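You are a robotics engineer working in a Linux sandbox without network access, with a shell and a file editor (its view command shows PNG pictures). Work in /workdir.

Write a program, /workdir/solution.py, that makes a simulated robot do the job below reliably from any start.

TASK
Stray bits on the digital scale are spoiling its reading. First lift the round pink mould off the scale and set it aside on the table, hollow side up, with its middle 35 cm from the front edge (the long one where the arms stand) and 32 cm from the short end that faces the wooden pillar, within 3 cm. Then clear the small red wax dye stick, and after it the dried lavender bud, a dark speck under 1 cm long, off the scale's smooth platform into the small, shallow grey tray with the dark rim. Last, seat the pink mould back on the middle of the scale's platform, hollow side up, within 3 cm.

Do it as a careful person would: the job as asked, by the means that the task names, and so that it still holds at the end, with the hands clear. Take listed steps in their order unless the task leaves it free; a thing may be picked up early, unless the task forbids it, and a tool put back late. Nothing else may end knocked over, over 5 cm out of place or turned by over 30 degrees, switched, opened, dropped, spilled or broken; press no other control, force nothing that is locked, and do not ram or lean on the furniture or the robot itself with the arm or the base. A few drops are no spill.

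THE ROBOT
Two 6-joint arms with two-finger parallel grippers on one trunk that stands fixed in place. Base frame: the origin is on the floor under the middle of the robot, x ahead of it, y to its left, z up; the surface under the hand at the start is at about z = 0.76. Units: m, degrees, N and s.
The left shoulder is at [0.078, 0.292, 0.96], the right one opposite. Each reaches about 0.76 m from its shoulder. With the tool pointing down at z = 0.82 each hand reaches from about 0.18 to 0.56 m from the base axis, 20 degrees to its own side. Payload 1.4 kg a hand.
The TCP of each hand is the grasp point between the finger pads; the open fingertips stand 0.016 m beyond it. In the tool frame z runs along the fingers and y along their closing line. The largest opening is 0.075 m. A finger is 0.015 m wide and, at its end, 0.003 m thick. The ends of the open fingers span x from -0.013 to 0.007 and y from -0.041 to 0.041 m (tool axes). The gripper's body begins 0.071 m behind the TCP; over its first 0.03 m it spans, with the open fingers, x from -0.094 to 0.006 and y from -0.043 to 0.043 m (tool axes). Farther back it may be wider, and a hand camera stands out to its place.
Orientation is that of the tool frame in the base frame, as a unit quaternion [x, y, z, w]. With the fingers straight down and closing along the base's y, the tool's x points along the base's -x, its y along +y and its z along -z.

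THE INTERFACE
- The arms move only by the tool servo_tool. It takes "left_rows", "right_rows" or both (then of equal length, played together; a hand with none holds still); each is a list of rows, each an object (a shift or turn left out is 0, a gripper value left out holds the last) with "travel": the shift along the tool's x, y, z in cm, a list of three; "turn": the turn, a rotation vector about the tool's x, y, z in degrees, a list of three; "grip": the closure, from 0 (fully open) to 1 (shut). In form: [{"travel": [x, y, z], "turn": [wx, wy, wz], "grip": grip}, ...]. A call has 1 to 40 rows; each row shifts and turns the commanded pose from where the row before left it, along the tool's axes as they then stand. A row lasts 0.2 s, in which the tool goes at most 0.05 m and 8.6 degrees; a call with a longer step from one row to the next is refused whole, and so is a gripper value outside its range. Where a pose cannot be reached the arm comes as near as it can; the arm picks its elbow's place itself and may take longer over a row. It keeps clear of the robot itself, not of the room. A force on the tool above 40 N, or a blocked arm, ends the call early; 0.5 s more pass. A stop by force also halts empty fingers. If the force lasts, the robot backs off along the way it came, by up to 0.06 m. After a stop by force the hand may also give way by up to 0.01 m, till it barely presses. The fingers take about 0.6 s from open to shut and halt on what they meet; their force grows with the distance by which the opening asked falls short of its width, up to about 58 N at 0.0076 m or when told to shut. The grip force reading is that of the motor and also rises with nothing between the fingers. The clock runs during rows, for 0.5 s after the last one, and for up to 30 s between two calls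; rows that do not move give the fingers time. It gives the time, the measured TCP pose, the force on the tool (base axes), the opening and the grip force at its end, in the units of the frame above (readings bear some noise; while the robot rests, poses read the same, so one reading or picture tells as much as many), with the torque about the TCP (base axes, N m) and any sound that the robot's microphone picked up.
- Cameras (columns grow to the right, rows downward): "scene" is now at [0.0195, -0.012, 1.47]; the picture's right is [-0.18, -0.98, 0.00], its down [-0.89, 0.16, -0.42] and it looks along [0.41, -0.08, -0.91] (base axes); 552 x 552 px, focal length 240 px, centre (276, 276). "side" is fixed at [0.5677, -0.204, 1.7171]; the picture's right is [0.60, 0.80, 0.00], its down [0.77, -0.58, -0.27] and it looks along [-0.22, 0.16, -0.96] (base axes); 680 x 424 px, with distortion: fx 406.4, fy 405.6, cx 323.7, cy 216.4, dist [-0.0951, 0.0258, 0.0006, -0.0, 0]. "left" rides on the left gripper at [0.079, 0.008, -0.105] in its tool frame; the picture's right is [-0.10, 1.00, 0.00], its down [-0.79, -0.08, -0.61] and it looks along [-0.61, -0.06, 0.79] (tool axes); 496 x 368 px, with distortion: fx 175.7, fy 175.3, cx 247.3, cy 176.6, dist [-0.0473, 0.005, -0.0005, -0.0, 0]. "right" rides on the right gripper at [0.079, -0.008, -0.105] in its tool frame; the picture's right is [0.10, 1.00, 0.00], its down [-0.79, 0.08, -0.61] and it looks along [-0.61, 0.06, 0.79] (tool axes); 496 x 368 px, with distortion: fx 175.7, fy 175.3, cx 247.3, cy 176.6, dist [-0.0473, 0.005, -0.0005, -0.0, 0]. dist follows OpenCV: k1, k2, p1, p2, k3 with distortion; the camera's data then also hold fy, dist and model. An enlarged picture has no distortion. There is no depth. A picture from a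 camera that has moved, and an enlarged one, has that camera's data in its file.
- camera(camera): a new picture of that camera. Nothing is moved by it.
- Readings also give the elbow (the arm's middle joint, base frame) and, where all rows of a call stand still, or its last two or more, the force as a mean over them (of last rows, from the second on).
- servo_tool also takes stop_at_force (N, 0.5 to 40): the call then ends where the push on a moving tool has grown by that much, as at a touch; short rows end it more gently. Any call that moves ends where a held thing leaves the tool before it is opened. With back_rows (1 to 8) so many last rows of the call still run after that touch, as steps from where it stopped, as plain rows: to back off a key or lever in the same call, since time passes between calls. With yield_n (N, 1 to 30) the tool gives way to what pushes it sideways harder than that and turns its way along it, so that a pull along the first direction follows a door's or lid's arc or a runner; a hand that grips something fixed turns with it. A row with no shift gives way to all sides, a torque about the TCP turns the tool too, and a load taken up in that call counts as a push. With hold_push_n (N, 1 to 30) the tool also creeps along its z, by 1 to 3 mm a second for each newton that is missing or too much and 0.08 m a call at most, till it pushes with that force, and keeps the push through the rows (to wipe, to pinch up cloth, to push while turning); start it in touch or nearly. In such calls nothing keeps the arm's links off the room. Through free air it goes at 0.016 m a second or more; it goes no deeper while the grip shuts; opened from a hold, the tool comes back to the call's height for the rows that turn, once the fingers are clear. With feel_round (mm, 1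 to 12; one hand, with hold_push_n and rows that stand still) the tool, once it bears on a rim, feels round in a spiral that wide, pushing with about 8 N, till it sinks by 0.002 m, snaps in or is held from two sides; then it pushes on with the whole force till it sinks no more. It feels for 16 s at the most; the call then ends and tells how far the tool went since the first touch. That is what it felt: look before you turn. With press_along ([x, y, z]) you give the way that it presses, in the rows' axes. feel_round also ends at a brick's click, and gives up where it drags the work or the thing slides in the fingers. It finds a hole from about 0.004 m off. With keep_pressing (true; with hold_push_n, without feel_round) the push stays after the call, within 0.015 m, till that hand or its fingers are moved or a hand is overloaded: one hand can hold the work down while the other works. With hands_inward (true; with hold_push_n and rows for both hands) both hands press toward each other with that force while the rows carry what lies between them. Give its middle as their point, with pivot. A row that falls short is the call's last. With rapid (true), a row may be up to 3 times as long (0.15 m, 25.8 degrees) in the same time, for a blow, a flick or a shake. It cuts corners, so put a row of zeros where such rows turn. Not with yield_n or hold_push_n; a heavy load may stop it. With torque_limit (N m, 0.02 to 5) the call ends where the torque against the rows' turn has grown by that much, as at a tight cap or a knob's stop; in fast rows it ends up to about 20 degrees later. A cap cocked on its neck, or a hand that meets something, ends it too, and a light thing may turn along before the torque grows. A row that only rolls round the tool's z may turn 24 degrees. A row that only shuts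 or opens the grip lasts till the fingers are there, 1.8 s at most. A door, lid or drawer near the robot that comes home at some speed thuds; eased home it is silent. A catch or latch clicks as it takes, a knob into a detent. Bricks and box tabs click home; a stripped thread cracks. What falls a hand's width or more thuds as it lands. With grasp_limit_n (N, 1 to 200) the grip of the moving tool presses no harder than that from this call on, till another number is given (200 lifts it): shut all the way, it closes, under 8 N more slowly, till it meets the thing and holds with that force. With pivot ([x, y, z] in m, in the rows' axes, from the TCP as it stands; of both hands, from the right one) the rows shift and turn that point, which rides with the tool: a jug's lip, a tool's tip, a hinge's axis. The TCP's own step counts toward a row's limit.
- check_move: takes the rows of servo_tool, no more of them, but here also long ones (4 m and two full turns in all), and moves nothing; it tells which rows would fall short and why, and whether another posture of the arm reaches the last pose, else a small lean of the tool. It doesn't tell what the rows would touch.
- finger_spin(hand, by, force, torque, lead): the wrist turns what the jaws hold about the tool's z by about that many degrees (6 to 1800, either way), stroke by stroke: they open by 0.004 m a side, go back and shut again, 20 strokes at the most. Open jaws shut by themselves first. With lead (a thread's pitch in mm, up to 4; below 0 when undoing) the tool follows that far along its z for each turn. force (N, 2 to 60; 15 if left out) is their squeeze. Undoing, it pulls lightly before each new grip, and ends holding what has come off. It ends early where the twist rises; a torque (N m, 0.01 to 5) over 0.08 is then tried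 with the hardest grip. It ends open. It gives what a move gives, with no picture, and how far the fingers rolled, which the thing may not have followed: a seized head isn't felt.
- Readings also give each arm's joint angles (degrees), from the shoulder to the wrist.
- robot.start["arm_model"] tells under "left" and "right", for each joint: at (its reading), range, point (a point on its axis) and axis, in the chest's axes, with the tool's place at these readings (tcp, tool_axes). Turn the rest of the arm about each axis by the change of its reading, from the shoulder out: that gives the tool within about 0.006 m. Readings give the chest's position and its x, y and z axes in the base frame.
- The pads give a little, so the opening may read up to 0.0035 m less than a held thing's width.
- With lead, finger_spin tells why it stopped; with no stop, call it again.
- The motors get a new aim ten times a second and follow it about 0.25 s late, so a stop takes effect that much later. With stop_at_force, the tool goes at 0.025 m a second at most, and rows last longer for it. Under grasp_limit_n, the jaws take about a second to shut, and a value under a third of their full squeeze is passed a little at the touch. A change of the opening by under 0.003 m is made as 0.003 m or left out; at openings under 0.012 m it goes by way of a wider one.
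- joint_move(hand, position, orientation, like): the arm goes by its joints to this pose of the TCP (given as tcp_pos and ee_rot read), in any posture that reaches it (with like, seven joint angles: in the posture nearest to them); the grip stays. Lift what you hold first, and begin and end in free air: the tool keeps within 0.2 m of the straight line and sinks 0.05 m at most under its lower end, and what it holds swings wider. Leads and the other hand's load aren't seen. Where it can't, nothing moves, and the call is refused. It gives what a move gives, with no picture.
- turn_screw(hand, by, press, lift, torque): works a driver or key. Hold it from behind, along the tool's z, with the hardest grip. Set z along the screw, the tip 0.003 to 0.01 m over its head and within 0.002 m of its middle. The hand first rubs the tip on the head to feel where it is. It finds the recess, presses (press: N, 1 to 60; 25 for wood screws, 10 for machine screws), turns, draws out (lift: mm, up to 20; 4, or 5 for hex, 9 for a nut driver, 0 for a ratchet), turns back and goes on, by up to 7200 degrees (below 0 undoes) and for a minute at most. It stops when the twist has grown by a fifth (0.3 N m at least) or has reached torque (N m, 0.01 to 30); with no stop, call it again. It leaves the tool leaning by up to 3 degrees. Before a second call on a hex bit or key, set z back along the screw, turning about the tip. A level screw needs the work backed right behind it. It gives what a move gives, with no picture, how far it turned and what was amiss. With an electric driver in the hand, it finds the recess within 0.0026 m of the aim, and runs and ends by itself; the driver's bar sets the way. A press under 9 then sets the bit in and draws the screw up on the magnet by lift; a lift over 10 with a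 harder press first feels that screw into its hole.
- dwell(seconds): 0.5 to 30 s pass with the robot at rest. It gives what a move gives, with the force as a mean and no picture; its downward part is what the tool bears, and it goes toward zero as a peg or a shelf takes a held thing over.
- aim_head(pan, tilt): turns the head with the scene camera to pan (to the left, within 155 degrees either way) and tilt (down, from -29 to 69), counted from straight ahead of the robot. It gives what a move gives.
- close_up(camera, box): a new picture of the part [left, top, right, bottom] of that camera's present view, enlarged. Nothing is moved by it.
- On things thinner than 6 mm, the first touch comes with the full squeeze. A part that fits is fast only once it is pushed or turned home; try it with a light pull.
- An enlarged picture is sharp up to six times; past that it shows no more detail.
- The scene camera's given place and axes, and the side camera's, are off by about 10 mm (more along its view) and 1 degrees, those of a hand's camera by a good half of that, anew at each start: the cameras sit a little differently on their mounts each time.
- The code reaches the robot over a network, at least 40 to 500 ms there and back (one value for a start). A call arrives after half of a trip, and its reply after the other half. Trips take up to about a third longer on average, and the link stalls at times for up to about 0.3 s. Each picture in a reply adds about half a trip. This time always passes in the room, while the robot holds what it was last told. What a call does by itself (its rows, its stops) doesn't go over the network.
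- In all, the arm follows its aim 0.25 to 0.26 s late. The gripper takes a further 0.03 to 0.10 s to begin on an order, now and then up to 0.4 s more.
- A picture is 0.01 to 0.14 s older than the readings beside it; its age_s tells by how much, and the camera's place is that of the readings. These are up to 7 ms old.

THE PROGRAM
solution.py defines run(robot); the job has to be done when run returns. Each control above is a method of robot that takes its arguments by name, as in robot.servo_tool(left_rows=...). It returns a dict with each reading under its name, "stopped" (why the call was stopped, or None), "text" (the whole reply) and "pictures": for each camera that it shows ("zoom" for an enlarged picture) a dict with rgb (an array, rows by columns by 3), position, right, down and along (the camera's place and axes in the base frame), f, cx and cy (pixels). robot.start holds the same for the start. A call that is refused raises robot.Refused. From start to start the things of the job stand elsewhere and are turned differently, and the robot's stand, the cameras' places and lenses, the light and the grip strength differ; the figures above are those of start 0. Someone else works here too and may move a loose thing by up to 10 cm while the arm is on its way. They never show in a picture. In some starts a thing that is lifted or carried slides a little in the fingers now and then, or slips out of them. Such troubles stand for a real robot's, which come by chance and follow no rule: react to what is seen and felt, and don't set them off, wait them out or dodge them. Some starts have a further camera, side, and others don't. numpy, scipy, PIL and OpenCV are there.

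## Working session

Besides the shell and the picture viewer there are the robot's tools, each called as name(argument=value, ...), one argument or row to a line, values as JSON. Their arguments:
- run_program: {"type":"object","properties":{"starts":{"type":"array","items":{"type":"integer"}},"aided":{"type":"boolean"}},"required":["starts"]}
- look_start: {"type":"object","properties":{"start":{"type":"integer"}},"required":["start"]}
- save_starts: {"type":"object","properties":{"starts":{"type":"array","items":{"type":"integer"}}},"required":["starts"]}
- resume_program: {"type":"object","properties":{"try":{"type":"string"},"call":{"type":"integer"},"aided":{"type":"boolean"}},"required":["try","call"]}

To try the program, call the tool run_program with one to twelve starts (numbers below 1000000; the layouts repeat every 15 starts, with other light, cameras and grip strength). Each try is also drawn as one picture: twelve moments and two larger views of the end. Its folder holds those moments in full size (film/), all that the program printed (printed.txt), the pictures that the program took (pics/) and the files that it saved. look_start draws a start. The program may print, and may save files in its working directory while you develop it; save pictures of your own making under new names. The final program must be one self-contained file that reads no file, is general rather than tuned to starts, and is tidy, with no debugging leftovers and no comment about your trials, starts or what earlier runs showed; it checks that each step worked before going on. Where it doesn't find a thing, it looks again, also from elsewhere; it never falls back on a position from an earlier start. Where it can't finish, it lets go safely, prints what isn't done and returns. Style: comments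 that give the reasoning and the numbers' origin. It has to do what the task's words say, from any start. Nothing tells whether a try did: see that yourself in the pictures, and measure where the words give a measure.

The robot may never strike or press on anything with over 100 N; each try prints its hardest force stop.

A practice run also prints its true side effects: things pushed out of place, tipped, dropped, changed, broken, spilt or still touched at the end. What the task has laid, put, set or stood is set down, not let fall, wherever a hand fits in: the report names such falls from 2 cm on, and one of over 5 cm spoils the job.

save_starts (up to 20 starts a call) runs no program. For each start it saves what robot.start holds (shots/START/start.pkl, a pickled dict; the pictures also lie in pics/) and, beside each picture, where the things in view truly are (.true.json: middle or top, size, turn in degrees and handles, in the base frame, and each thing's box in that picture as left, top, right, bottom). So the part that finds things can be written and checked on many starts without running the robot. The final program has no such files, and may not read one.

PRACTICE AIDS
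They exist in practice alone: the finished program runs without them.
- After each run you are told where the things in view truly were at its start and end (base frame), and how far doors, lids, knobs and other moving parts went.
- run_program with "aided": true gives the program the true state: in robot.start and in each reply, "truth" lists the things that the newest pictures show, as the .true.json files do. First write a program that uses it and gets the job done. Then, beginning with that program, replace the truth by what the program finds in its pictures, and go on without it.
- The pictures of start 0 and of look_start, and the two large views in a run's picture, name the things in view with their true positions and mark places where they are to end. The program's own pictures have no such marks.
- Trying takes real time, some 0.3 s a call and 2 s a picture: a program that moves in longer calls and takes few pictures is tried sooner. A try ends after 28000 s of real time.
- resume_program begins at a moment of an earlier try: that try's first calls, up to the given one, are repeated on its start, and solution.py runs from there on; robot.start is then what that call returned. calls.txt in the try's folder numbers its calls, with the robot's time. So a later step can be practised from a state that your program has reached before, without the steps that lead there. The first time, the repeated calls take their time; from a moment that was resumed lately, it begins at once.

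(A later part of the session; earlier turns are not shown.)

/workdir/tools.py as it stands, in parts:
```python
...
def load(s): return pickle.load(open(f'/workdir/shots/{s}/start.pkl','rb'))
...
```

View /workdir/v/a.png

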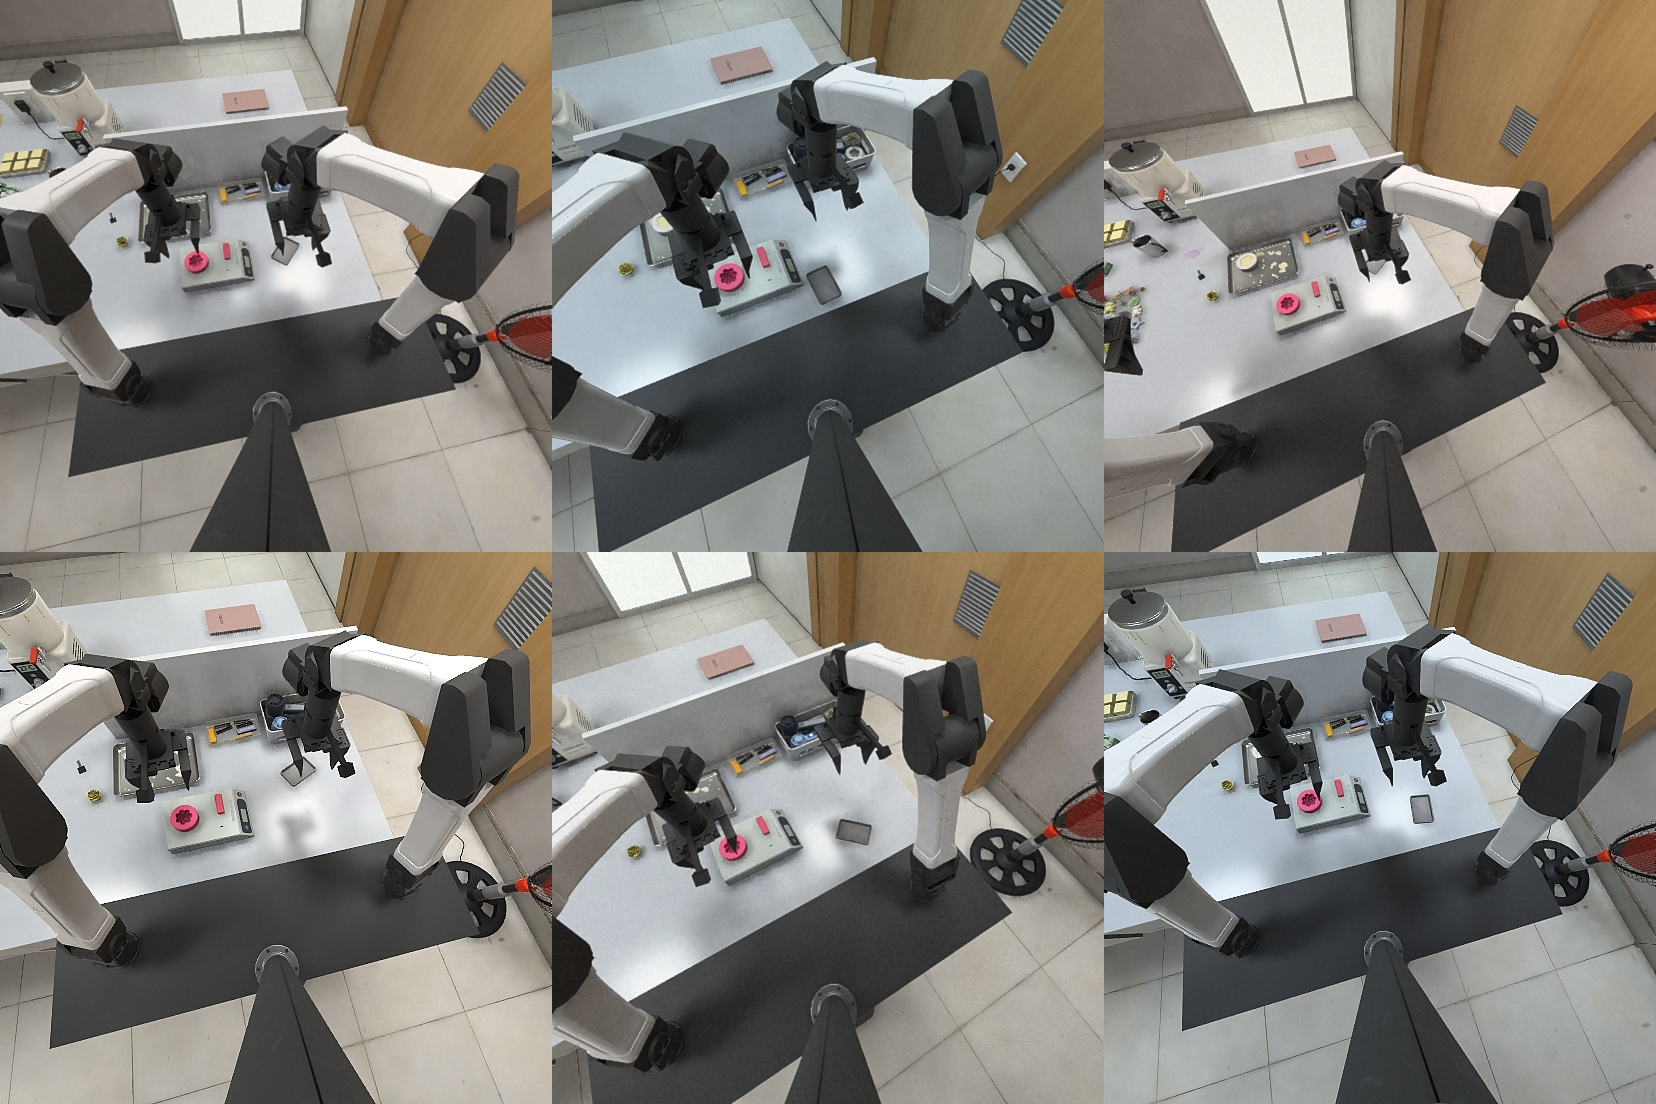

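View /workdir/v/b.png

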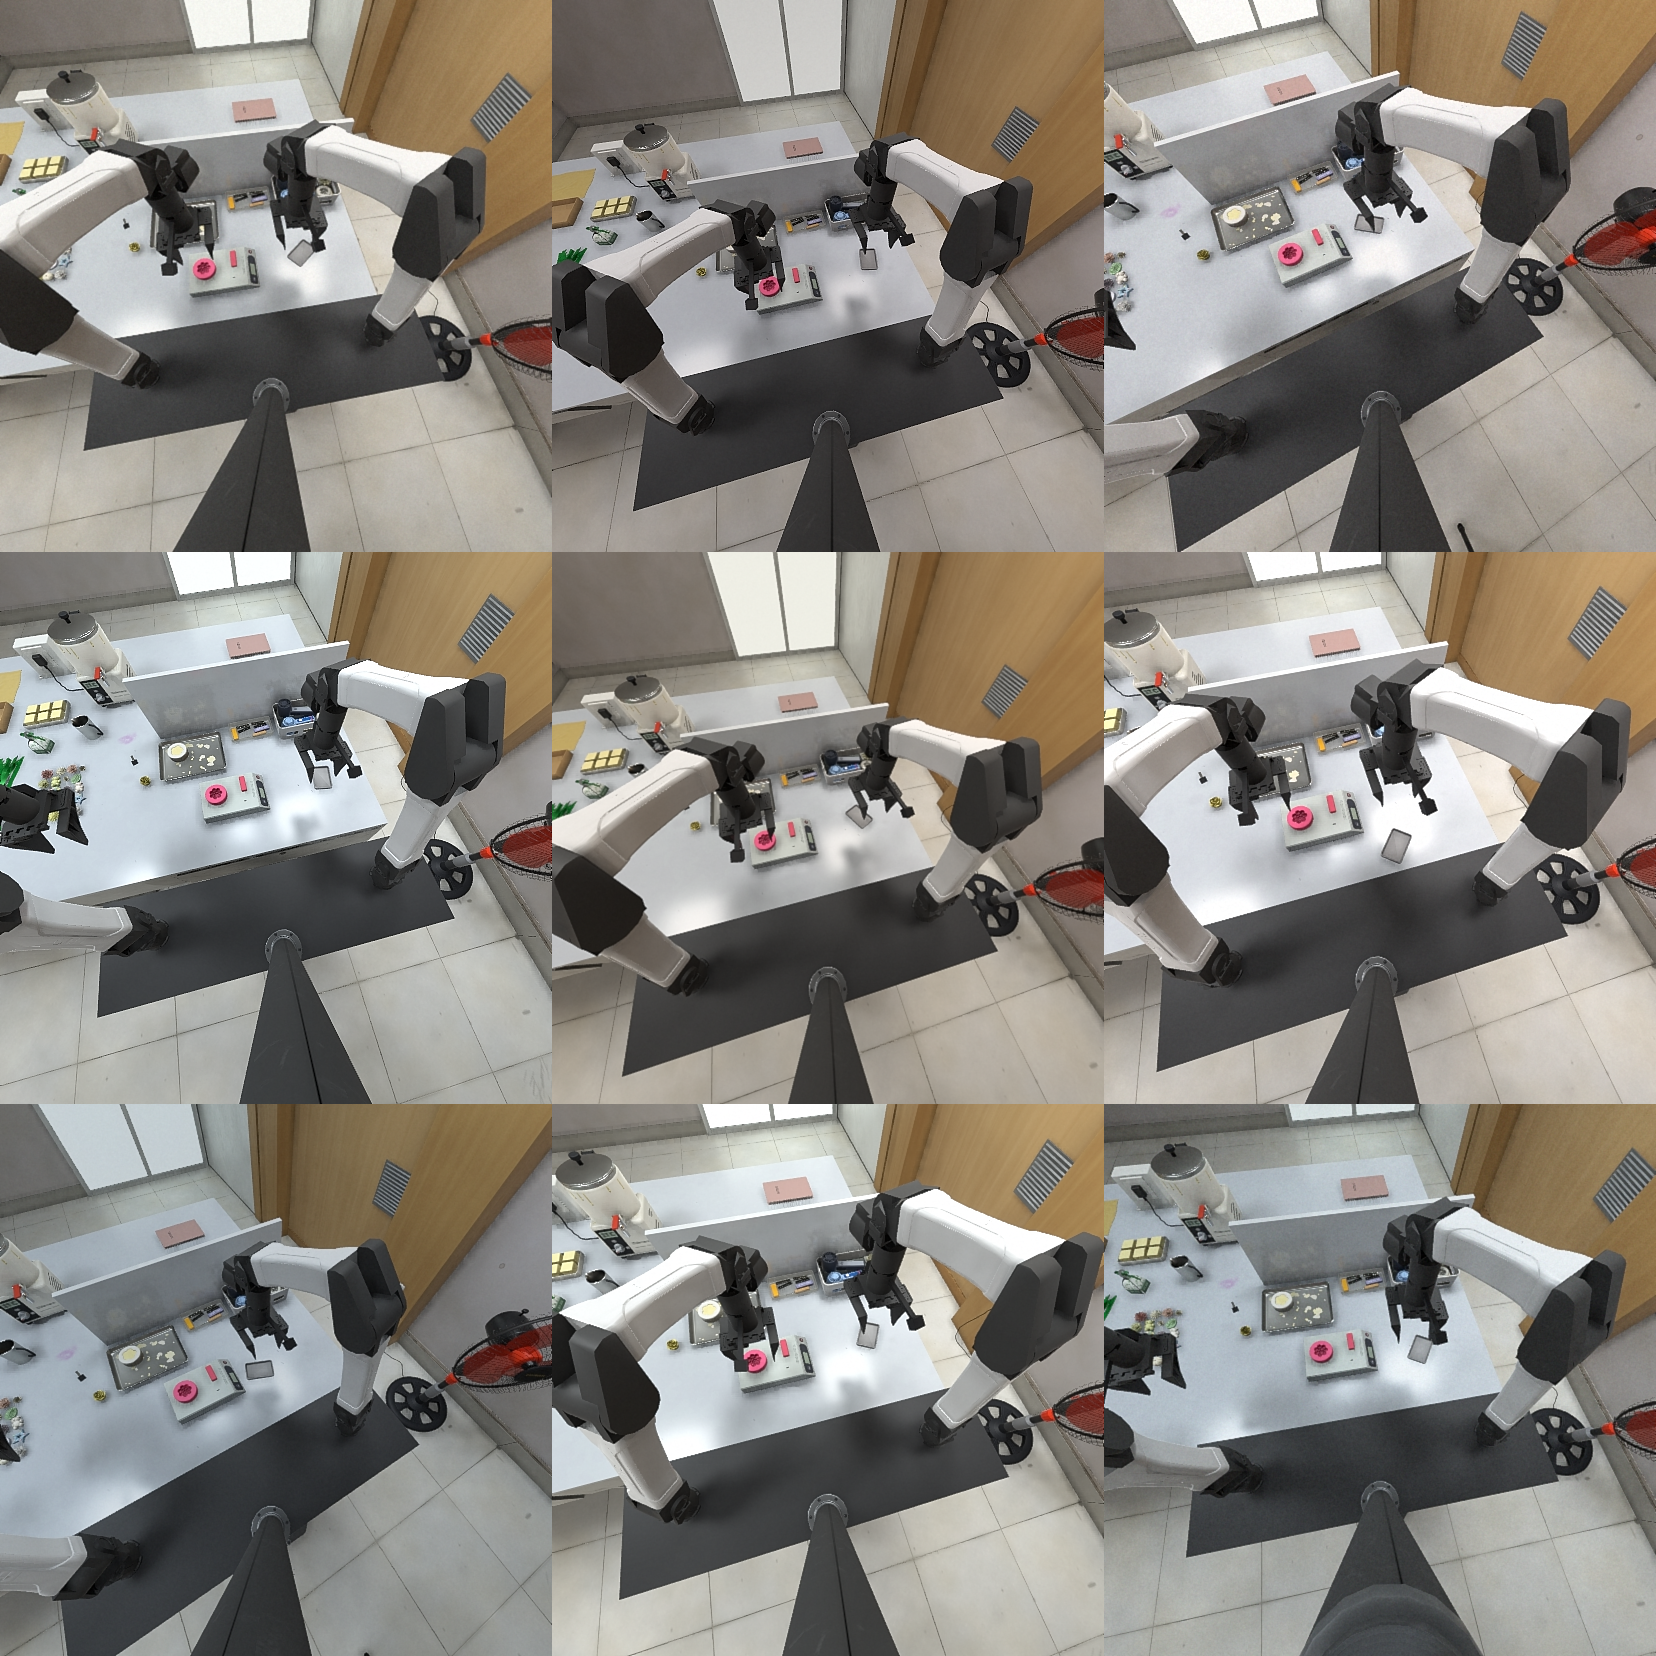

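```bash
cd /workdir; cat > solution.py <<'E'
import numpy as np, pickle, time
from scipy.spatial.transform import Rotation as Rot
def proj(p,X):
    d=np.asarray(X)-p['position']; z=d@p['along']
    return np.array([p['cx']+p['f']*(d@p['right'])/z,p['cy']+p['f']*(d@p['down'])/z])
def show(r):
    print(r['text']); print({k:{a:(b if a!='rgb' else b.shape) for a,b in p.items()} for k,p in r['pictures'].items()}); print([k for k in r]); print()
def run(robot):
    s=robot.start
    T={t['name']+('_top' if 'top' in t else ''):t for t in s['truth']} if isinstance(s['truth'],list) else s['truth']
    print(s['truth'])
    r=robot.servo_tool(left_rows=[{'travel':[0,3,-0.5]}]*8,right_rows=[{'travel':[0,-1.5,-0.5]}]*8); show(r)
    p=s['pictures']['scene']
    u=proj(p,[0.4,0.11,0.8])
    r=robot.close_up(camera='scene',box=[int(u[0]-46),int(u[1]-46),int(u[0]+46),int(u[1]+46)]); show(r)
    p=s['pictures']['side']
    u=proj(p,[0.4,0.11,0.8])
    r=robot.close_up(camera='side',box=[int(u[0]-56),int(u[1]-56),int(u[0]+56),int(u[1]+56)]); show(r)
    r=robot.joint_move(hand='right',position=[0.40,0.08,0.90],orientation=[0,1,0,0]); show(r)
    r=robot.camera(camera='right'); show(r)
    r=robot.close_up(camera='right',box=[150,60,350,260]); show(r)
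    r=robot.close_up(camera='right',box=[280,100,380,200]); show(r)
    r=robot.close_up(camera='right',box=[0,0,496,368]); show(r)
    r=robot.servo_tool(right_rows=[{'grip':1}]); show(r)
    r=robot.close_up(camera='right',box=[200,110,300,210]); show(r)
    r=robot.dwell(seconds=0.5); show(r)
    r=robot.check_move(right_rows=[{'travel':[-30,0,0]}]); show(r)
E
```

```text
(no output)
```

run_program(
  starts=[0],
  aided=true,
)

```text
start 0: the program crashed; ended at 5 s after 4 calls; force stops 0; side effects: none; picture: runs/002_start0/film.png
truly, at the start (base frame, m): seven-petal silicone mould middle [0.4, 0.158, 0.812], turned -90.0 degrees; white desk top top [0.39, -0.2, 0.76], turned -90.0 degrees; wax dye stick middle [0.425, 0.063, 0.807], turned -90.0 degrees; small weighing tray top [0.415, -0.13, 0.763], turned -131.0 degrees; scale platform top [0.4, 0.118, 0.801], turned -90.0 degrees; digital scale middle [0.4, 0.102, 0.78], turned 0.0 degrees; tare button middle [0.35, 0.004, 0.783], slid to -0.0 (shut 0.0, open 0.002); scale power button middle [0.456, 0.005, 0.784], slid to -0.0 (shut 0.0, open 0.002); small weighing tray middle [0.415, -0.13, 0.766], turned -131.0 degrees; steel tray middle [0.625, 0.235, 0.769], turned -90.0 degrees; lockable drawer middle [0.344, -0.017, 0.64], slid to 0.0 (shut 0.0, open 0.33); large fresh five-petal wax flower middle [0.65, 0.285, 0.778], turned -90.0 degrees; five-petal silicone mould middle [0.65, 0.285, 0.777], turned -90.0 degrees; wax rose middle [0.55, 0.415, 0.775], turned -90.0 degrees; wax dye stick middle [0.693, 0.053, 0.77], turned -87.0 degrees; blue hand fan rotor middle [0.659, -0.165, 0.803], turned to 0.0 degrees (shut 0.0, open 360.0)
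truly, at the end (base frame, m): seven-petal silicone mould middle [0.4, 0.158, 0.812], turned -90.0 degrees; white desk top top [0.39, -0.2, 0.76], turned -90.0 degrees; wax dye stick middle [0.425, 0.063, 0.807], turned -90.0 degrees; small weighing tray top [0.415, -0.13, 0.763], turned -131.0 degrees; dried lavender bud middle [0.36, 0.068, 0.802], turned -90.0 degrees; scale platform top [0.4, 0.118, 0.801], turned -90.0 degrees; wax rose middle [0.55, 0.415, 0.775], turned -90.0 degrees; small weighing tray middle [0.415, -0.13, 0.766], turned -131.0 degrees; digital scale middle [0.4, 0.102, 0.78], turned 0.0 degrees; tare button middle [0.35, 0.004, 0.783], slid to -0.0 (shut 0.0, open 0.002); wax blossom middle [0.485, 0.661, 0.767], turned -95.0 degrees; large fresh five-petal wax flower middle [0.65, 0.285, 0.778], turned -90.0 degrees; five-petal silicone mould middle [0.65, 0.285, 0.777], turned -90.0 degrees; steel tray middle [0.625, 0.235, 0.769], turned -90.0 degrees; drawer key middle [0.672, 0.465, 0.762], turned -70.0 degrees; wax star middle [0.536, 0.656, 0.765], turned -93.0 degrees
truly, parts that move: tare button slides from 0 (shut) to 2 (open) mm: -0 at the start, -0 to -0 on the way, -0 at the end; scale power button slides from 0 (shut) to 2 (open) mm: -0 at the start, -0 to -0 on the way, -0 at the end; lockable drawer slides from 0 (shut) to 330 (open) mm: 0 at the start, 0 to 0 on the way, 0 at the end; blue hand fan rotor turns from 0 (shut) to 360 (open) degrees: 0 at the start, 0 to 0 on the way, 0 at the end
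: [0.3002, -0.2603, 1.0106]
right_ee_rot: [0.002, 1.0, -0.004, -0.012]
right_wrist_force: [1.6, 1.8, -1.0]
right_wrist_torque: [-0.01, -0.05, -0.06]
right_finger_gap: 0.0749
right_finger_force: 0.1
right_joint angles: [8.0, 4.8, 0.0, 92.9, 83.8, 90.2, 8.2]
right_elbow: [0.102, -0.2939, 1.2231]
left joints allow a turn about the tool's z of: [100.0, -140.0]
right joints allow a turn about the tool's z of: [110.0, -130.0]
chest position: [-0.0001, -0.0002, 0.96]
chest axes: [[1.0, 0.0, 0.0], [0.0, 1.0, 0.0], [0.0, 0.0, 1.0]]
head pan, tilt: [-10.4, 65.3]
{}
['stopped', 'text', 'clock', 'left_tcp_pos', 'left_ee_rot', 'left_wrist_force', 'left_wrist_torque', 'left_finger_gap', 'left_finger_force', 'left_joint angles', 'left_elbow', 'right_tcp_pos', 'right_ee_rot', 'right_wrist_force', 'right_wrist_torque', 'right_finger_gap', 'right_finger_force', 'right_joint angles', 'right_elbow', "left joints allow a turn about the tool's z of", "right joints allow a turn about the tool's z of", 'chest position', 'chest axes', 'head pan, tilt', 'truth', 'pictures']

6.00 times; it has an f, cx and cy of its own
{'zoom': {'position': array([ 0.0195, -0.012 ,  1.47  ]), 'right': array([-0.181 , -0.9835,  0.    ]), 'down': array([-0.8934,  0.1644, -0.4182]), 'along': array([ 0.4113, -0.0757, -0.9084]), 'f': 1437.6, 'cx': 636.0, 'cy': 354.0, 'age_s': 0.025, 'rgb': (552, 552, 3)}}
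['stopped', 'text', '6.00 times; it has an f, cx and cy of its own', 'truth', 'pictures']

3.73 times; it has an f, cx and cy of its own
{'zoom': {'position': array([ 0.5677, -0.204 ,  1.7171]), 'right': array([0.5977, 0.8017, 0.    ]), 'down': array([ 0.7715, -0.5751, -0.2721]), 'along': array([-0.2182,  0.1626, -0.9623]), 'f': 1515.4, 'cx': 101.2, 'cy': 308.0, 'age_s': 0.058, 'rgb': (423, 680, 3)}}
['stopped', 'text', '3.73 times; it has an f, cx and cy of its own', 'truth', 'pictures']

Traceback (most recent call last):
  File "solution.py", line 19, in run
    r=robot.joint_move(hand='right',position=[0.40,0.08,0.90],orientation=[0,1,0,0]); show(r)
Refused: it found no way there; nothing moved
```

```bash
cd /workdir; ls -R runs | head -50; cat runs/002_start0/calls.txt; head -c 3500 runs/002_start0/printed.txt | tail -c 1500
```

```text
runs:
002_start0

runs/002_start0:
calls.txt
film
film.png
pics
printed.txt
solution.py

runs/002_start0/film:
00_0s.png
01_0s.png
02_0s.png
03_0s.png
04_0s.png
05_0s.png
06_5s.png
07_5s.png
08_5s.png
09_5s.png
10_5s.png
11_5s.png

runs/002_start0/pics:
000_left.json
000_left.png
000_right.json
000_right.png
000_scene.json
000_scene.png
000_side.json
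000_side.png
002_zoom.json
002_zoom.png
003_zoom.json
003_zoom.png
1 2.6 s servo_tool
2 3.1 s close_up
3 3.8 s close_up
oot_top_z': [0.76, 0.79]}, {'name': 'wax dye stick', 'centre': [0.693, 0.053, 0.77], 'size': [0.02, 0.058, 0.013], 'yaw': -87.0, 'tilt': 0, 'foot_top_z': [0.764, 0.777]}, {'name': 'blue hand fan rotor', 'centre': [0.659, -0.165, 0.803], 'moves': 'turns', 'axis': [0.0, 0.0, 1.0], 'pivot': [0.659, -0.165, 0.803], 'now': 0.0, 'shut_open': [0.0, 360.0]}]
clock: 2.6
left_tcp_pos: [0.3642, 0.3971, 0.9778]
left_ee_rot: [0.0, 1.0, 0.005, 0.008]
left_wrist_force: [-0.7, -1.6, -0.3]
left_wrist_torque: [0.07, 0.0, 0.04]
left_finger_gap: 0.0749
left_finger_force: 0.1
left_joint angles: [-15.4, 18.8, 0.0, 83.0, 77.2, 90.4, -15.4]
left_elbow: [0.161, 0.3281, 1.2099]
right_tcp_pos: [0.3002, -0.2603, 1.0106]
right_ee_rot: [0.002, 1.0, -0.004, -0.012]
right_wrist_force: [1.6, 1.8, -1.0]
right_wrist_torque: [-0.01, -0.05, -0.06]
right_finger_gap: 0.0749
right_finger_force: 0.1
right_joint angles: [8.0, 4.8, 0.0, 92.9, 83.8, 90.2, 8.2]
right_elbow: [0.102, -0.2939, 1.2231]
left joints allow a turn about the tool's z of: [100.0, -140.0]
right joints allow a turn about the tool's z of: [110.0, -130.0]
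chest position: [-0.0001, -0.0002, 0.96]
chest axes: [[1.0, 0.0, 0.0], [0.0, 1.0, 0.0], [0.0, 0.0, 1.0]]
head pan, tilt: [-10.4, 65.3]
{}
['stopped', 'text', 'clock', 'left_tcp_pos', 'left_ee_rot', 'left_wrist_force', 'left_wrist_torque', 'left_finger_gap', 'left_finger_force', 'left_joint angles', 'left_elbow', 'right_tcp_pos', 'right_ee_rot', 'right_wrist_force', 'right_wrist_torque', 'right_finge
```

View /workdir/runs/002_start0/film.png

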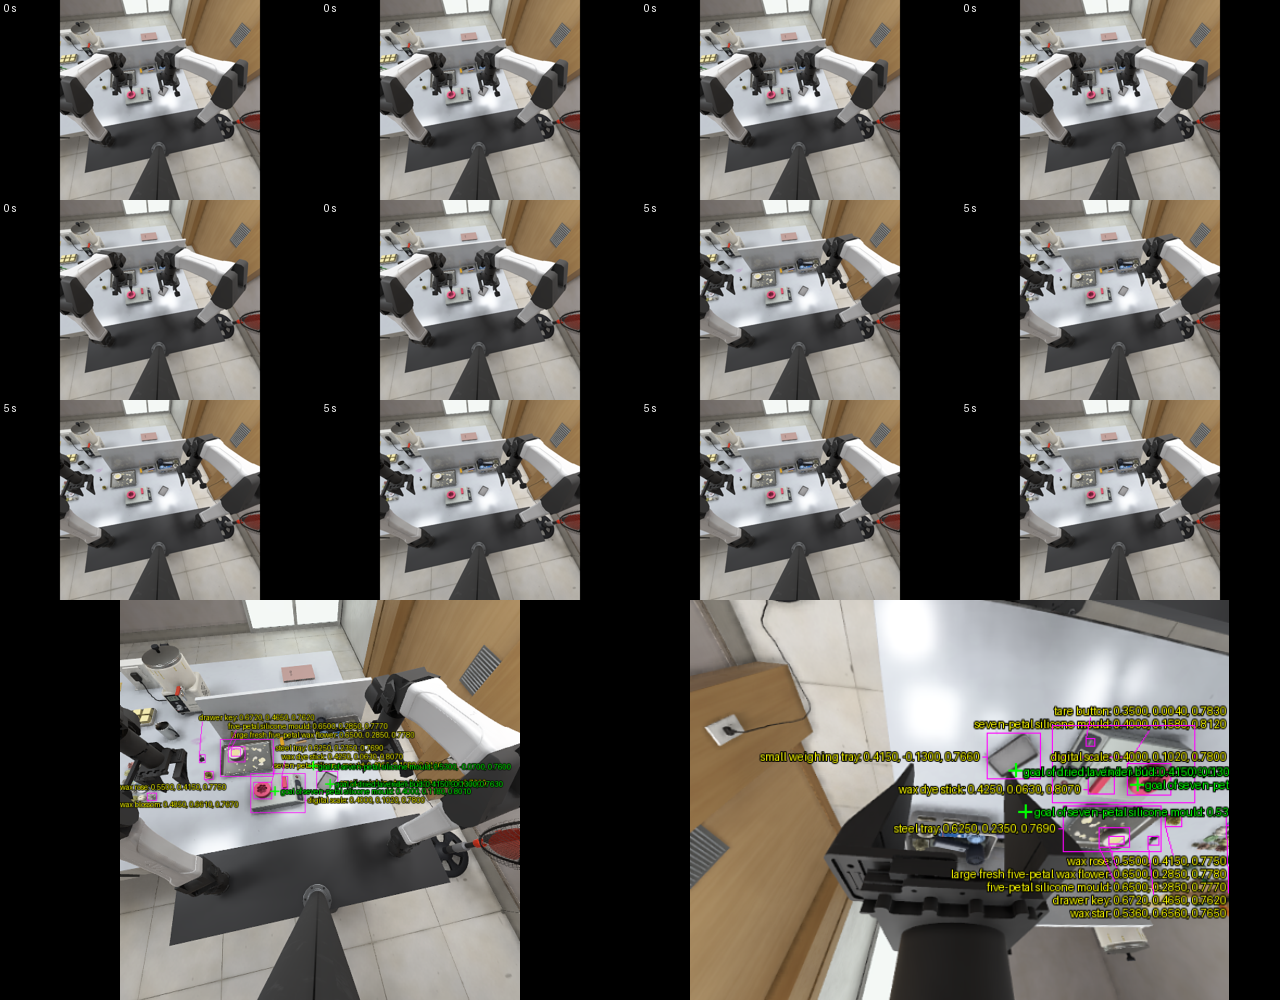

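View /workdir/runs/002_start0/pics/002_zoom.png

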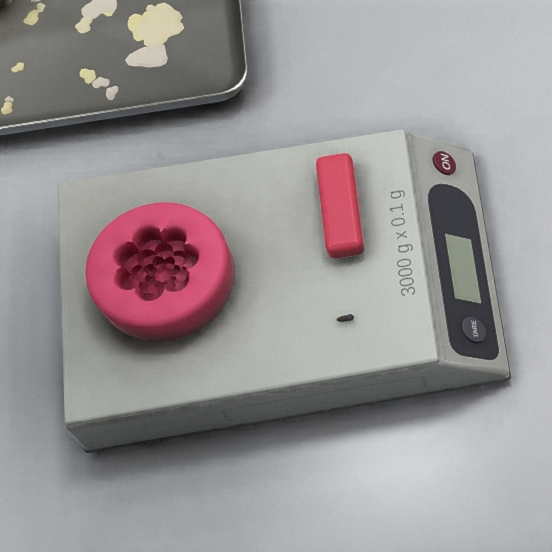

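View /workdir/runs/002_start0/pics/003_zoom.png

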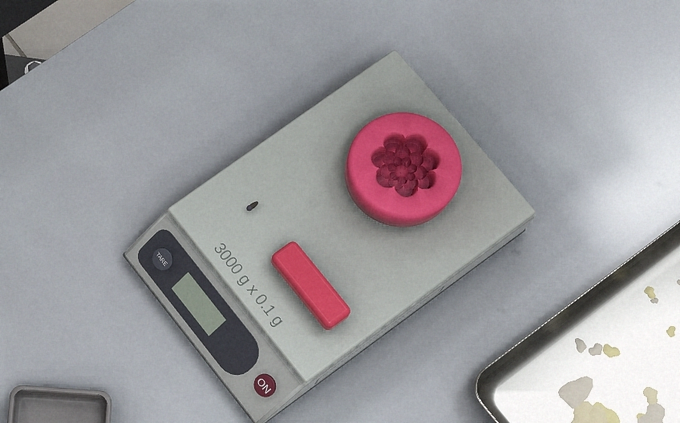

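```bash
cd /workdir; cat > kin.py <<'E'
import numpy as np
from scipy.spatial.transform import Rotation as Rot
from scipy.optimize import least_squares
class Kin:
    def __init__(s,m,chest=(0,0,0.96)):
        s.at=np.array(m['at']); s.rng=np.array(m['range']); s.pt=np.array(m['point'])+chest; s.ax=np.array(m['axis'])
        s.tcp=np.array(m['tcp'])+chest; s.R0=np.array(m['tool_axes']).T
        s.free=[i for i in range(7) if s.rng[i,1]>s.rng[i,0]]
    def fk(s,q):
        p=s.tcp.copy(); R=s.R0.copy()
        for i in s.free[::-1]:
            Q=Rot.from_rotvec(s.ax[i]*np.radians(q[i]-s.at[i])).as_matrix()
            p=s.pt[i]+Q@(p-s.pt[i]); R=Q@R
        return p,R
    def ik(s,p,R,q0=None):
        q=(s.at if q0 is None else q0).copy()
        def f(x):
            q[s.free]=x; pp,RR=s.fk(q)
            return np.r_[pp-p,0.2*Rot.from_matrix(RR@R.T).as_rotvec()]
        r=least_squares(f,np.clip(q[s.free],s.rng[s.free,0]+.01,s.rng[s.free,1]-.01),bounds=(s.rng[s.free,0],s.rng[s.free,1]))
        q[s.free]=r.x
        return q,np.linalg.norm(r.fun)
def ori(yaw,tilt):
    # yaw: heading of tool -x; tilt: fingers lean towards heading
    return (Rot.from_euler('z',yaw,degrees=True)*Rot.from_euler('y',-tilt,degrees=True)).as_matrix()@np.diag([-1,1,-1.])
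E
python3 -c "
from kin import *; from tools import *
np.set_printoptions(precision=1,suppress=True)
d=load(0); K=Kin(d['arm_model']['right'])
print(K.fk(np.array([8.0, 4.8, 0.0, 92.9, 83.8, 90.2, 8.2]))[0]*1000)
for nm,p,yaws in [('mould',(0.4,0.158,0.825),[53,30,0]),('mouldhi',(0.4,0.158,0.88),[53]),('goal',(0.58,-0.12,0.785),[20,0]),('stick',(0.425,0.063,0.817),[0,45]),('stick',(0.475,0.013,0.817),[0]),('bud',(0.36,0.068,0.817),[0,45,90]),('tray',(0.483,-0.177,0.78),[-90,-45,0,45,90]),('tray',(0.258,-0.11,0.78),[-90,-45,0,45,90])]:
  for yaw in yaws:
    for t in [0,10,20,30]:
        q,e=K.ik(np.array(p),ori(yaw,t))
        print(nm,p,yaw,t,q,round(e*1000,1))
"
```

```text
[ 299.9 -260.5 1010.6]
mould (0.4, 0.158, 0.825) 53 0 [53.4 78.6  0.  13.8 75.2 90.   0.4] 56.6
mould (0.4, 0.158, 0.825) 53 10 [53.4 78.4  0.  13.8 71.3 90.1  0.4] 29.6
mould (0.4, 0.158, 0.825) 53 20 [53.4 78.3  0.  13.8 67.4 90.1  0.4] 2.6
mould (0.4, 0.158, 0.825) 53 30 [53.4 56.8  0.  58.2 35.  90.2  0.4] 0.0
mould (0.4, 0.158, 0.825) 30 0 [51.7 78.6  0.  13.8 75.6 89.9 22.5] 54.3
mould (0.4, 0.158, 0.825) 30 10 [52.8 78.4  0.  13.8 72.1 93.8 22.5] 29.5
mould (0.4, 0.158, 0.825) 30 20 [54.  78.2  0.  13.8 68.5 98.  22.7] 4.8
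mould (0.4, 0.158, 0.825) 30 30 [ 55.3  58.9   0.   53.9  39.6 102.4  22.3] 0.0
mould (0.4, 0.158, 0.825) 0 0 [49.9 78.8  0.  13.8 77.5 89.8 51.4] 45.6
mould (0.4, 0.158, 0.825) 0 10 [52.2 78.3  0.  13.8 75.3 97.8 51.8] 29.2
mould (0.4, 0.158, 0.825) 0 20 [ 54.6  78.2   0.   13.8  73.1 106.1  52.5] 13.2
mould (0.4, 0.158, 0.825) 0 30 [ 57.2  72.1   0.   27.   63.6 114.9  53.4] 0.0
mouldhi (0.4, 0.158, 0.88) 53 0 [53.4 72.9  0.  13.8 79.  90.   0.4] 65.2
mouldhi (0.4, 0.158, 0.88) 53 10 [53.4 72.6  0.  13.8 75.2 90.1  0.4] 38.4
mouldhi (0.4, 0.158, 0.88) 53 20 [53.4 72.3  0.  13.8 71.4 90.1  0.4] 11.5
mouldhi (0.4, 0.158, 0.88) 53 30 [53.4 54.9  0.  49.2 45.9 90.2  0.4] 0.0
goal (0.58, -0.12, 0.785) 20 0 [19.2 82.7  0.  13.7 74.8 90.  -0.9] 39.7
goal (0.58, -0.12, 0.785) 20 10 [19.1 82.4  0.  13.8 71.  89.8 -0.9] 12.8
goal (0.58, -0.12, 0.785) 20 20 [19.1 65.8  0.  47.7 46.6 89.7 -0.9] 0.0
goal (0.58, -0.12, 0.785) 20 30 [19.  54.7  0.  71.7 23.5 89.5 -0.9] 0.0
goal (0.58, -0.12, 0.785) 0 0 [17.7 82.7  0.  13.8 75.1 90.  18.1] 38.2
goal (0.58, -0.12, 0.785) 0 10 [18.6 82.4  0.  13.8 71.5 93.2 18.3] 12.7
goal (0.58, -0.12, 0.785) 0 20 [19.6 66.6  0.  45.9 48.6 96.6 18.5] 0.0
goal (0.58, -0.12, 0.785) 0 30 [ 20.8  55.7   0.   69.6  26.3 100.2  18.2] 0.0
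stick (0.425, 0.063, 0.817) 0 0 [41.5 79.2  0.  13.8 84.3 89.9 41.9] 12.7
stick (0.425, 0.063, 0.817) 0 10 [43.7 67.3  0.  36.5 68.9 96.9 43.3] 0.0
stick (0.425, 0.063, 0.817) 0 20 [ 46.1  55.7   0.   59.1  51.  104.3  44.3] 0.0
stick (0.425, 0.063, 0.817) 0 30 [ 48.6  48.8   0.   73.8  36.5 112.   44.5] 0.0
stick (0.425, 0.063, 0.817) 45 0 [44.9 79.1  0.  13.8 82.7 90.  -0.1] 20.4
stick (0.425, 0.063, 0.817) 45 10 [44.8 67.6  0.  35.9 66.4 90.  -0.2] 0.0
stick (0.425, 0.063, 0.817) 45 20 [44.8 52.6  0.  65.6 41.9 89.9 -0.2] 0.0
stick (0.425, 0.063, 0.817) 45 30 [44.8 43.8  0.  84.2 22.  89.9 -0.2] 0.0
stick (0.475, 0.013, 0.817) 0 0 [34.2 79.2  0.  13.8 83.1 89.9 34.7] 18.3
stick (0.475, 0.013, 0.817) 0 10 [36.1 70.7  0.  29.8 71.4 95.9 35.7] 0.0
stick (0.475, 0.013, 0.817) 0 20 [ 38.1  56.2   0.   58.4  49.4 102.2  36.4] 0.0
stick (0.475, 0.013, 0.817) 0 30 [ 40.2  48.3   0.   75.1  32.8 108.8  36.2] 0.0
bud (0.36, 0.068, 0.817) 0 0 [46.9 61.9  0.  48.  70.1 90.  46.9] 0.0
bud (0.36, 0.068, 0.817) 0 10 [49.5 52.7  0.  64.3 56.4 97.6 49. ] 0.0
bud (0.36, 0.068, 0.817) 0 20 [ 52.3  46.2   0.   76.6  44.7 105.7  50.6] 0.0
bud (0.36, 0.068, 0.817) 0 30 [ 55.3  41.5   0.   86.7  33.6 114.3  51.3] 0.0
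bud (0.36, 0.068, 0.817) 45 0 [50.3 68.9  0.  34.3 76.8 90.   5.3] 0.0
bud (0.36, 0.068, 0.817) 45 10 [50.6 53.   0.  64.  53.1 91.   5.6] 0.0
bud (0.36, 0.068, 0.817) 45 20 [51.  43.1  0.  82.7 34.3 92.1  5.6] 0.0
bud (0.36, 0.068, 0.817) 45 30 [51.4 35.9  0.  97.9 16.3 93.2  5.6] 0.0
bud (0.36, 0.068, 0.817) 90 0 [ 53.9  64.3   0.   43.3  72.4  90.  -36.1] 0.0
bud (0.36, 0.068, 0.817) 90 10 [ 51.9  52.8   0.   64.2  55.1  83.9 -37.7] 0.0
bud (0.36, 0.068, 0.817) 90 20 [ 49.6  44.9   0.   79.1  40.5  77.2 -38.6] 0.0
bud (0.36, 0.068, 0.817) 90 30 [ 47.1  39.2   0.   91.4  26.6  70.1 -38.8] 0.0
tray (0.483, -0.177, 0.78) -90 0 [ 10.6  46.    0.   86.9  47.1  90.  100.6] 0.0
tray (0.483, -0.177, 0.78) -90 10 [ 14.4  47.4   0.   83.   52.1  99.7 104.6] 0.0
tray (0.483, -0.177, 0.78) -90 20 [ 18.1  50.4   0.   77.6  58.5 109.  109.2] 0.0
tray (0.483, -0.177, 0.78) -90 30 [ 21.7  54.9   0.   70.5  66.6 117.7 114.6] 0.0
tray (0.483, -0.177, 0.78) -45 0 [11.4 53.1  0.  73.6 53.3 90.  56.4] 0.0
tray (0.483, -0.177, 0.78) -45 10 [14.6 47.7  0.  82.5 44.7 98.6 59.2] 0.0
tray (0.483, -0.177, 0.78) -45 20 [ 18.   43.8   0.   90.   36.8 107.7  61.5] 0.0
tray (0.483, -0.177, 0.78) -45 30 [ 21.6  41.3   0.   96.2  29.6 117.3  63.4] 0.0
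tray (0.483, -0.177, 0.78) 0 0 [14.8 57.9  0.  64.3 57.8 90.  14.8] 0.0
tray (0.483, -0.177, 0.78) 0 10 [15.7 48.   0.  82.2 40.2 92.7 15.5] 0.0
tray (0.483, -0.177, 0.78) 0 20 [16.8 40.4  0.  96.9 23.4 95.7 15.8] 0.0
tray (0.483, -0.177, 0.78) 0 30 [ 18.   35.    0.  109.7   6.5  98.9  15.7] 0.0
tray (0.483, -0.177, 0.78) 45 0 [ 18.7  57.    0.   66.   56.9  90.  -26.3] 0.0
tray (0.483, -0.177, 0.78) 45 10 [ 17.1  47.9   0.   82.3  40.9  85.3 -27.5] 0.0
tray (0.483, -0.177, 0.78) 45 20 [ 15.2  41.    0.   95.8  25.7  80.2 -28.3] 0.0
tray (0.483, -0.177, 0.78) 45 30 [ 13.1  36.    0.  107.5  10.4  74.7 -28.3] 0.0
tray (0.483, -0.177, 0.78) 90 0 [ 21.6  51.1   0.   77.3  51.5  90.  -68.5] 0.0
tray (0.483, -0.177, 0.78) 90 10 [ 18.   47.6   0.   82.7  46.6  80.5 -71.7] 0.0
tray (0.483, -0.177, 0.78) 90 20 [ 14.3  45.4   0.   86.8  42.6  70.6 -74.9] 0.0
tray (0.483, -0.177, 0.78) 90 30 [ 10.5  44.6   0.   89.8  39.7  60.5 -78. ] 0.0
tray (0.258, -0.11, 0.78) -90 0 [ 32.   15.3   0.  139.5  25.3  87.6 118. ] 19.3
tray (0.258, -0.11, 0.78) -90 10 [ 34.6  18.2   0.  133.5  33.3  94.1 118. ] 33.0
tray (0.258, -0.11, 0.78) -90 20 [ 37.1  21.8   0.  127.7  40.4 100.3 118. ] 47.8
tray (0.258, -0.11, 0.78) -90 30 [ 39.3  26.    0.  121.9  47.  106.  118. ] 63.4
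tray (0.258, -0.11, 0.78) -45 0 [ 34.7  20.    0.  131.8  28.1  90.   79.7] 0.0
tray (0.258, -0.11, 0.78) -45 10 [ 40.8  18.3   0.  132.7  28.3 100.   85.7] 0.0
tray (0.258, -0.11, 0.78) -45 20 [ 47.   18.5   0.  132.4  29.8 110.   92.2] 0.0
tray (0.258, -0.11, 0.78) -45 30 [ 53.2  20.8   0.  130.8  33.1 119.7  99.4] 0.0
tray (0.258, -0.11, 0.78) 0 0 [ 38.1  24.7   0.  124.4  30.9  90.   38.1] 0.0
tray (0.258, -0.11, 0.78) 0 10 [ 41.8  18.6   0.  132.4  21.5  96.6  41.4] 0.0
tray (0.258, -0.11, 0.78) 0 20 [ 46.2  13.9   0.  139.9  12.1 104.3  44.4] 0.0
tray (0.258, -0.11, 0.78) 0 30 [ 51.2  10.9   0.  146.7   2.5 112.9  47.1] 0.0
tray (0.258, -0.11, 0.78) 45 0 [ 44.   26.5   0.  121.5  32.   90.   -1. ] 0.0
tray (0.258, -0.11, 0.78) 45 10 [ 43.9  18.8   0.  132.3  18.9  89.8  -1.1] 0.0
tray (0.258, -0.11, 0.78) 45 20 [ 43.8  12.3   0.  142.9   4.9  89.6  -1.2] 0.0
tray (0.258, -0.11, 0.78) 45 30 [ 43.6   7.6   0.  153.1 -10.8  89.3  -1.2] 0.0
tray (0.258, -0.11, 0.78) 90 0 [ 49.8  24.5   0.  124.7  30.8  90.  -40.2] 0.0
tray (0.258, -0.11, 0.78) 90 10 [ 45.9  18.6   0.  132.4  21.7  83.1 -43.6] 0.0
tray (0.258, -0.11, 0.78) 90 20 [ 41.4  14.    0.  139.6  12.8  75.1 -46.8] 0.0
tray (0.258, -0.11, 0.78) 90 30 [ 36.2  11.3   0.  146.    3.9  66.2 -49.8] 0.0
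```

```bash
cd /workdir; cat > lib0.py <<'E'
import numpy as np, pickle, time
from scipy.spatial.transform import Rotation as Rot
np.set_printoptions(precision=4,suppress=True)
def proj(p,X):
    d=np.asarray(X)-p['position']; z=d@p['along']
    return np.array([p['cx']+p['f']*(d@p['right'])/z,p['cy']+p['f']*(d@p['down'])/z])
def ori(yaw,tilt):
    return (Rot.from_euler('z',yaw,degrees=True)*Rot.from_euler('y',-tilt,degrees=True)).as_matrix()@np.diag([-1,1,-1.])
def pose(r,h): return np.array(r[h+'_tcp_pos']),Rot.from_quat(r[h+'_ee_rot']).as_matrix()
def rows_to(p0,R0,p1,R1,step=0.03,turn=6,n=None):
    w=Rot.from_matrix(R0.T@R1).as_rotvec()
    n=n or int(max(1,np.ceil(np.linalg.norm(p1-p0)/step),np.ceil(np.degrees(np.linalg.norm(w))/turn)))
    rows=[];R=R0
    for i in range(n):
        rows.append({'travel':list(map(float,100*R.T@(p1-p0)/n)),'turn':list(map(float,np.degrees(w)/n))})
        R=R@Rot.from_rotvec(w/n).as_matrix()
    return rows
class Arm:
    def __init__(s,robot,h):
        s.r=robot;s.h=h;s.p,s.R=pose(robot.start,h);s.last=robot.start
    def go(s,p,R=None,step=0.03,hold=0,tag='',**k):
        p=np.array(p,float);R=s.R if R is None else R
        rows=rows_to(s.p,s.R,p,R,step)+[{}]*hold
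        r=s.r.servo_tool(**{s.h+'_rows':rows},**k); s.p,s.R=p,R; s.rep(r,tag); return r
    def rep(s,r,tag=''):
        s.last=r
        q,Q=pose(r,s.h)
        print(tag,s.h,'t',r['clock'],'cmd',s.p,'err mm',np.round((q-s.p)*1000,1),'deg',np.round(np.degrees(Rot.from_matrix(Q@s.R.T).as_rotvec()),1),'F',r[s.h+'_wrist_force'],'gap',r[s.h+'_finger_gap'],r[s.h+'_finger_force'],r['stopped'])
    def grip(s,g,hold=0,**k):
        r=s.r.servo_tool(**{s.h+'_rows':[{'grip':g}]+[{}]*hold},**k); s.rep(r,'grip'); return r
def zoom(robot,cam,p,X,half):
    u=proj(p,X); H,W=p['rgb'].shape[:2]; hv=half*H/W
    return robot.close_up(camera=cam,box=[int(u[0]-half),int(u[1]-hv),int(u[0]+half),int(u[1]+hv)])['pictures']['zoom']
E
cat lib0.py > solution.py; cat >> solution.py <<'E'
def run(robot):
    s=robot.start
    L=Arm(robot,'left');A=Arm(robot,'right')
    L.go([0.3,0.45,0.98])
    A.go([0.36,0.02,0.90],ori(45,25))
    for i in range(3): A.go(A.p)
    A.rep(robot.dwell(seconds=1))
    robot.camera(camera='right')
    robot.close_up(camera='right',box=[0,0,496,368])
    robot.close_up(camera='right',box=[147,100,347,248])
    zoom(robot,'scene',s['pictures']['scene'],A.p,46)
    for g in [0.5,0.8,1]:
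        A.grip(g)
        robot.close_up(camera='right',box=[197,130,297,204])
    zoom(robot,'scene',s['pictures']['scene'],A.p,46)
    for d in [[0.001,0,0]]*4+[[-0.001,0,0]]*4+[[0,0.001,0]]*4+[[0,-0.001,0]]*4+[[0,0,0.001]]*4+[[0,0,-0.001]]*4:
        A.go(A.p+d)
    A.go([0.36,0.05,0.95],ori(0,0))
    L.go([0.36,0.2,0.93],ori(-90,45))
    p=robot.camera(camera='left')['pictures']['left']
    zoom(robot,'left',p,A.p+[0.02,0,0.03],70)
    print(robot.check_move(right_rows=[{'travel':[-30,0,0]}]))
E
```

```text
(no output)
```

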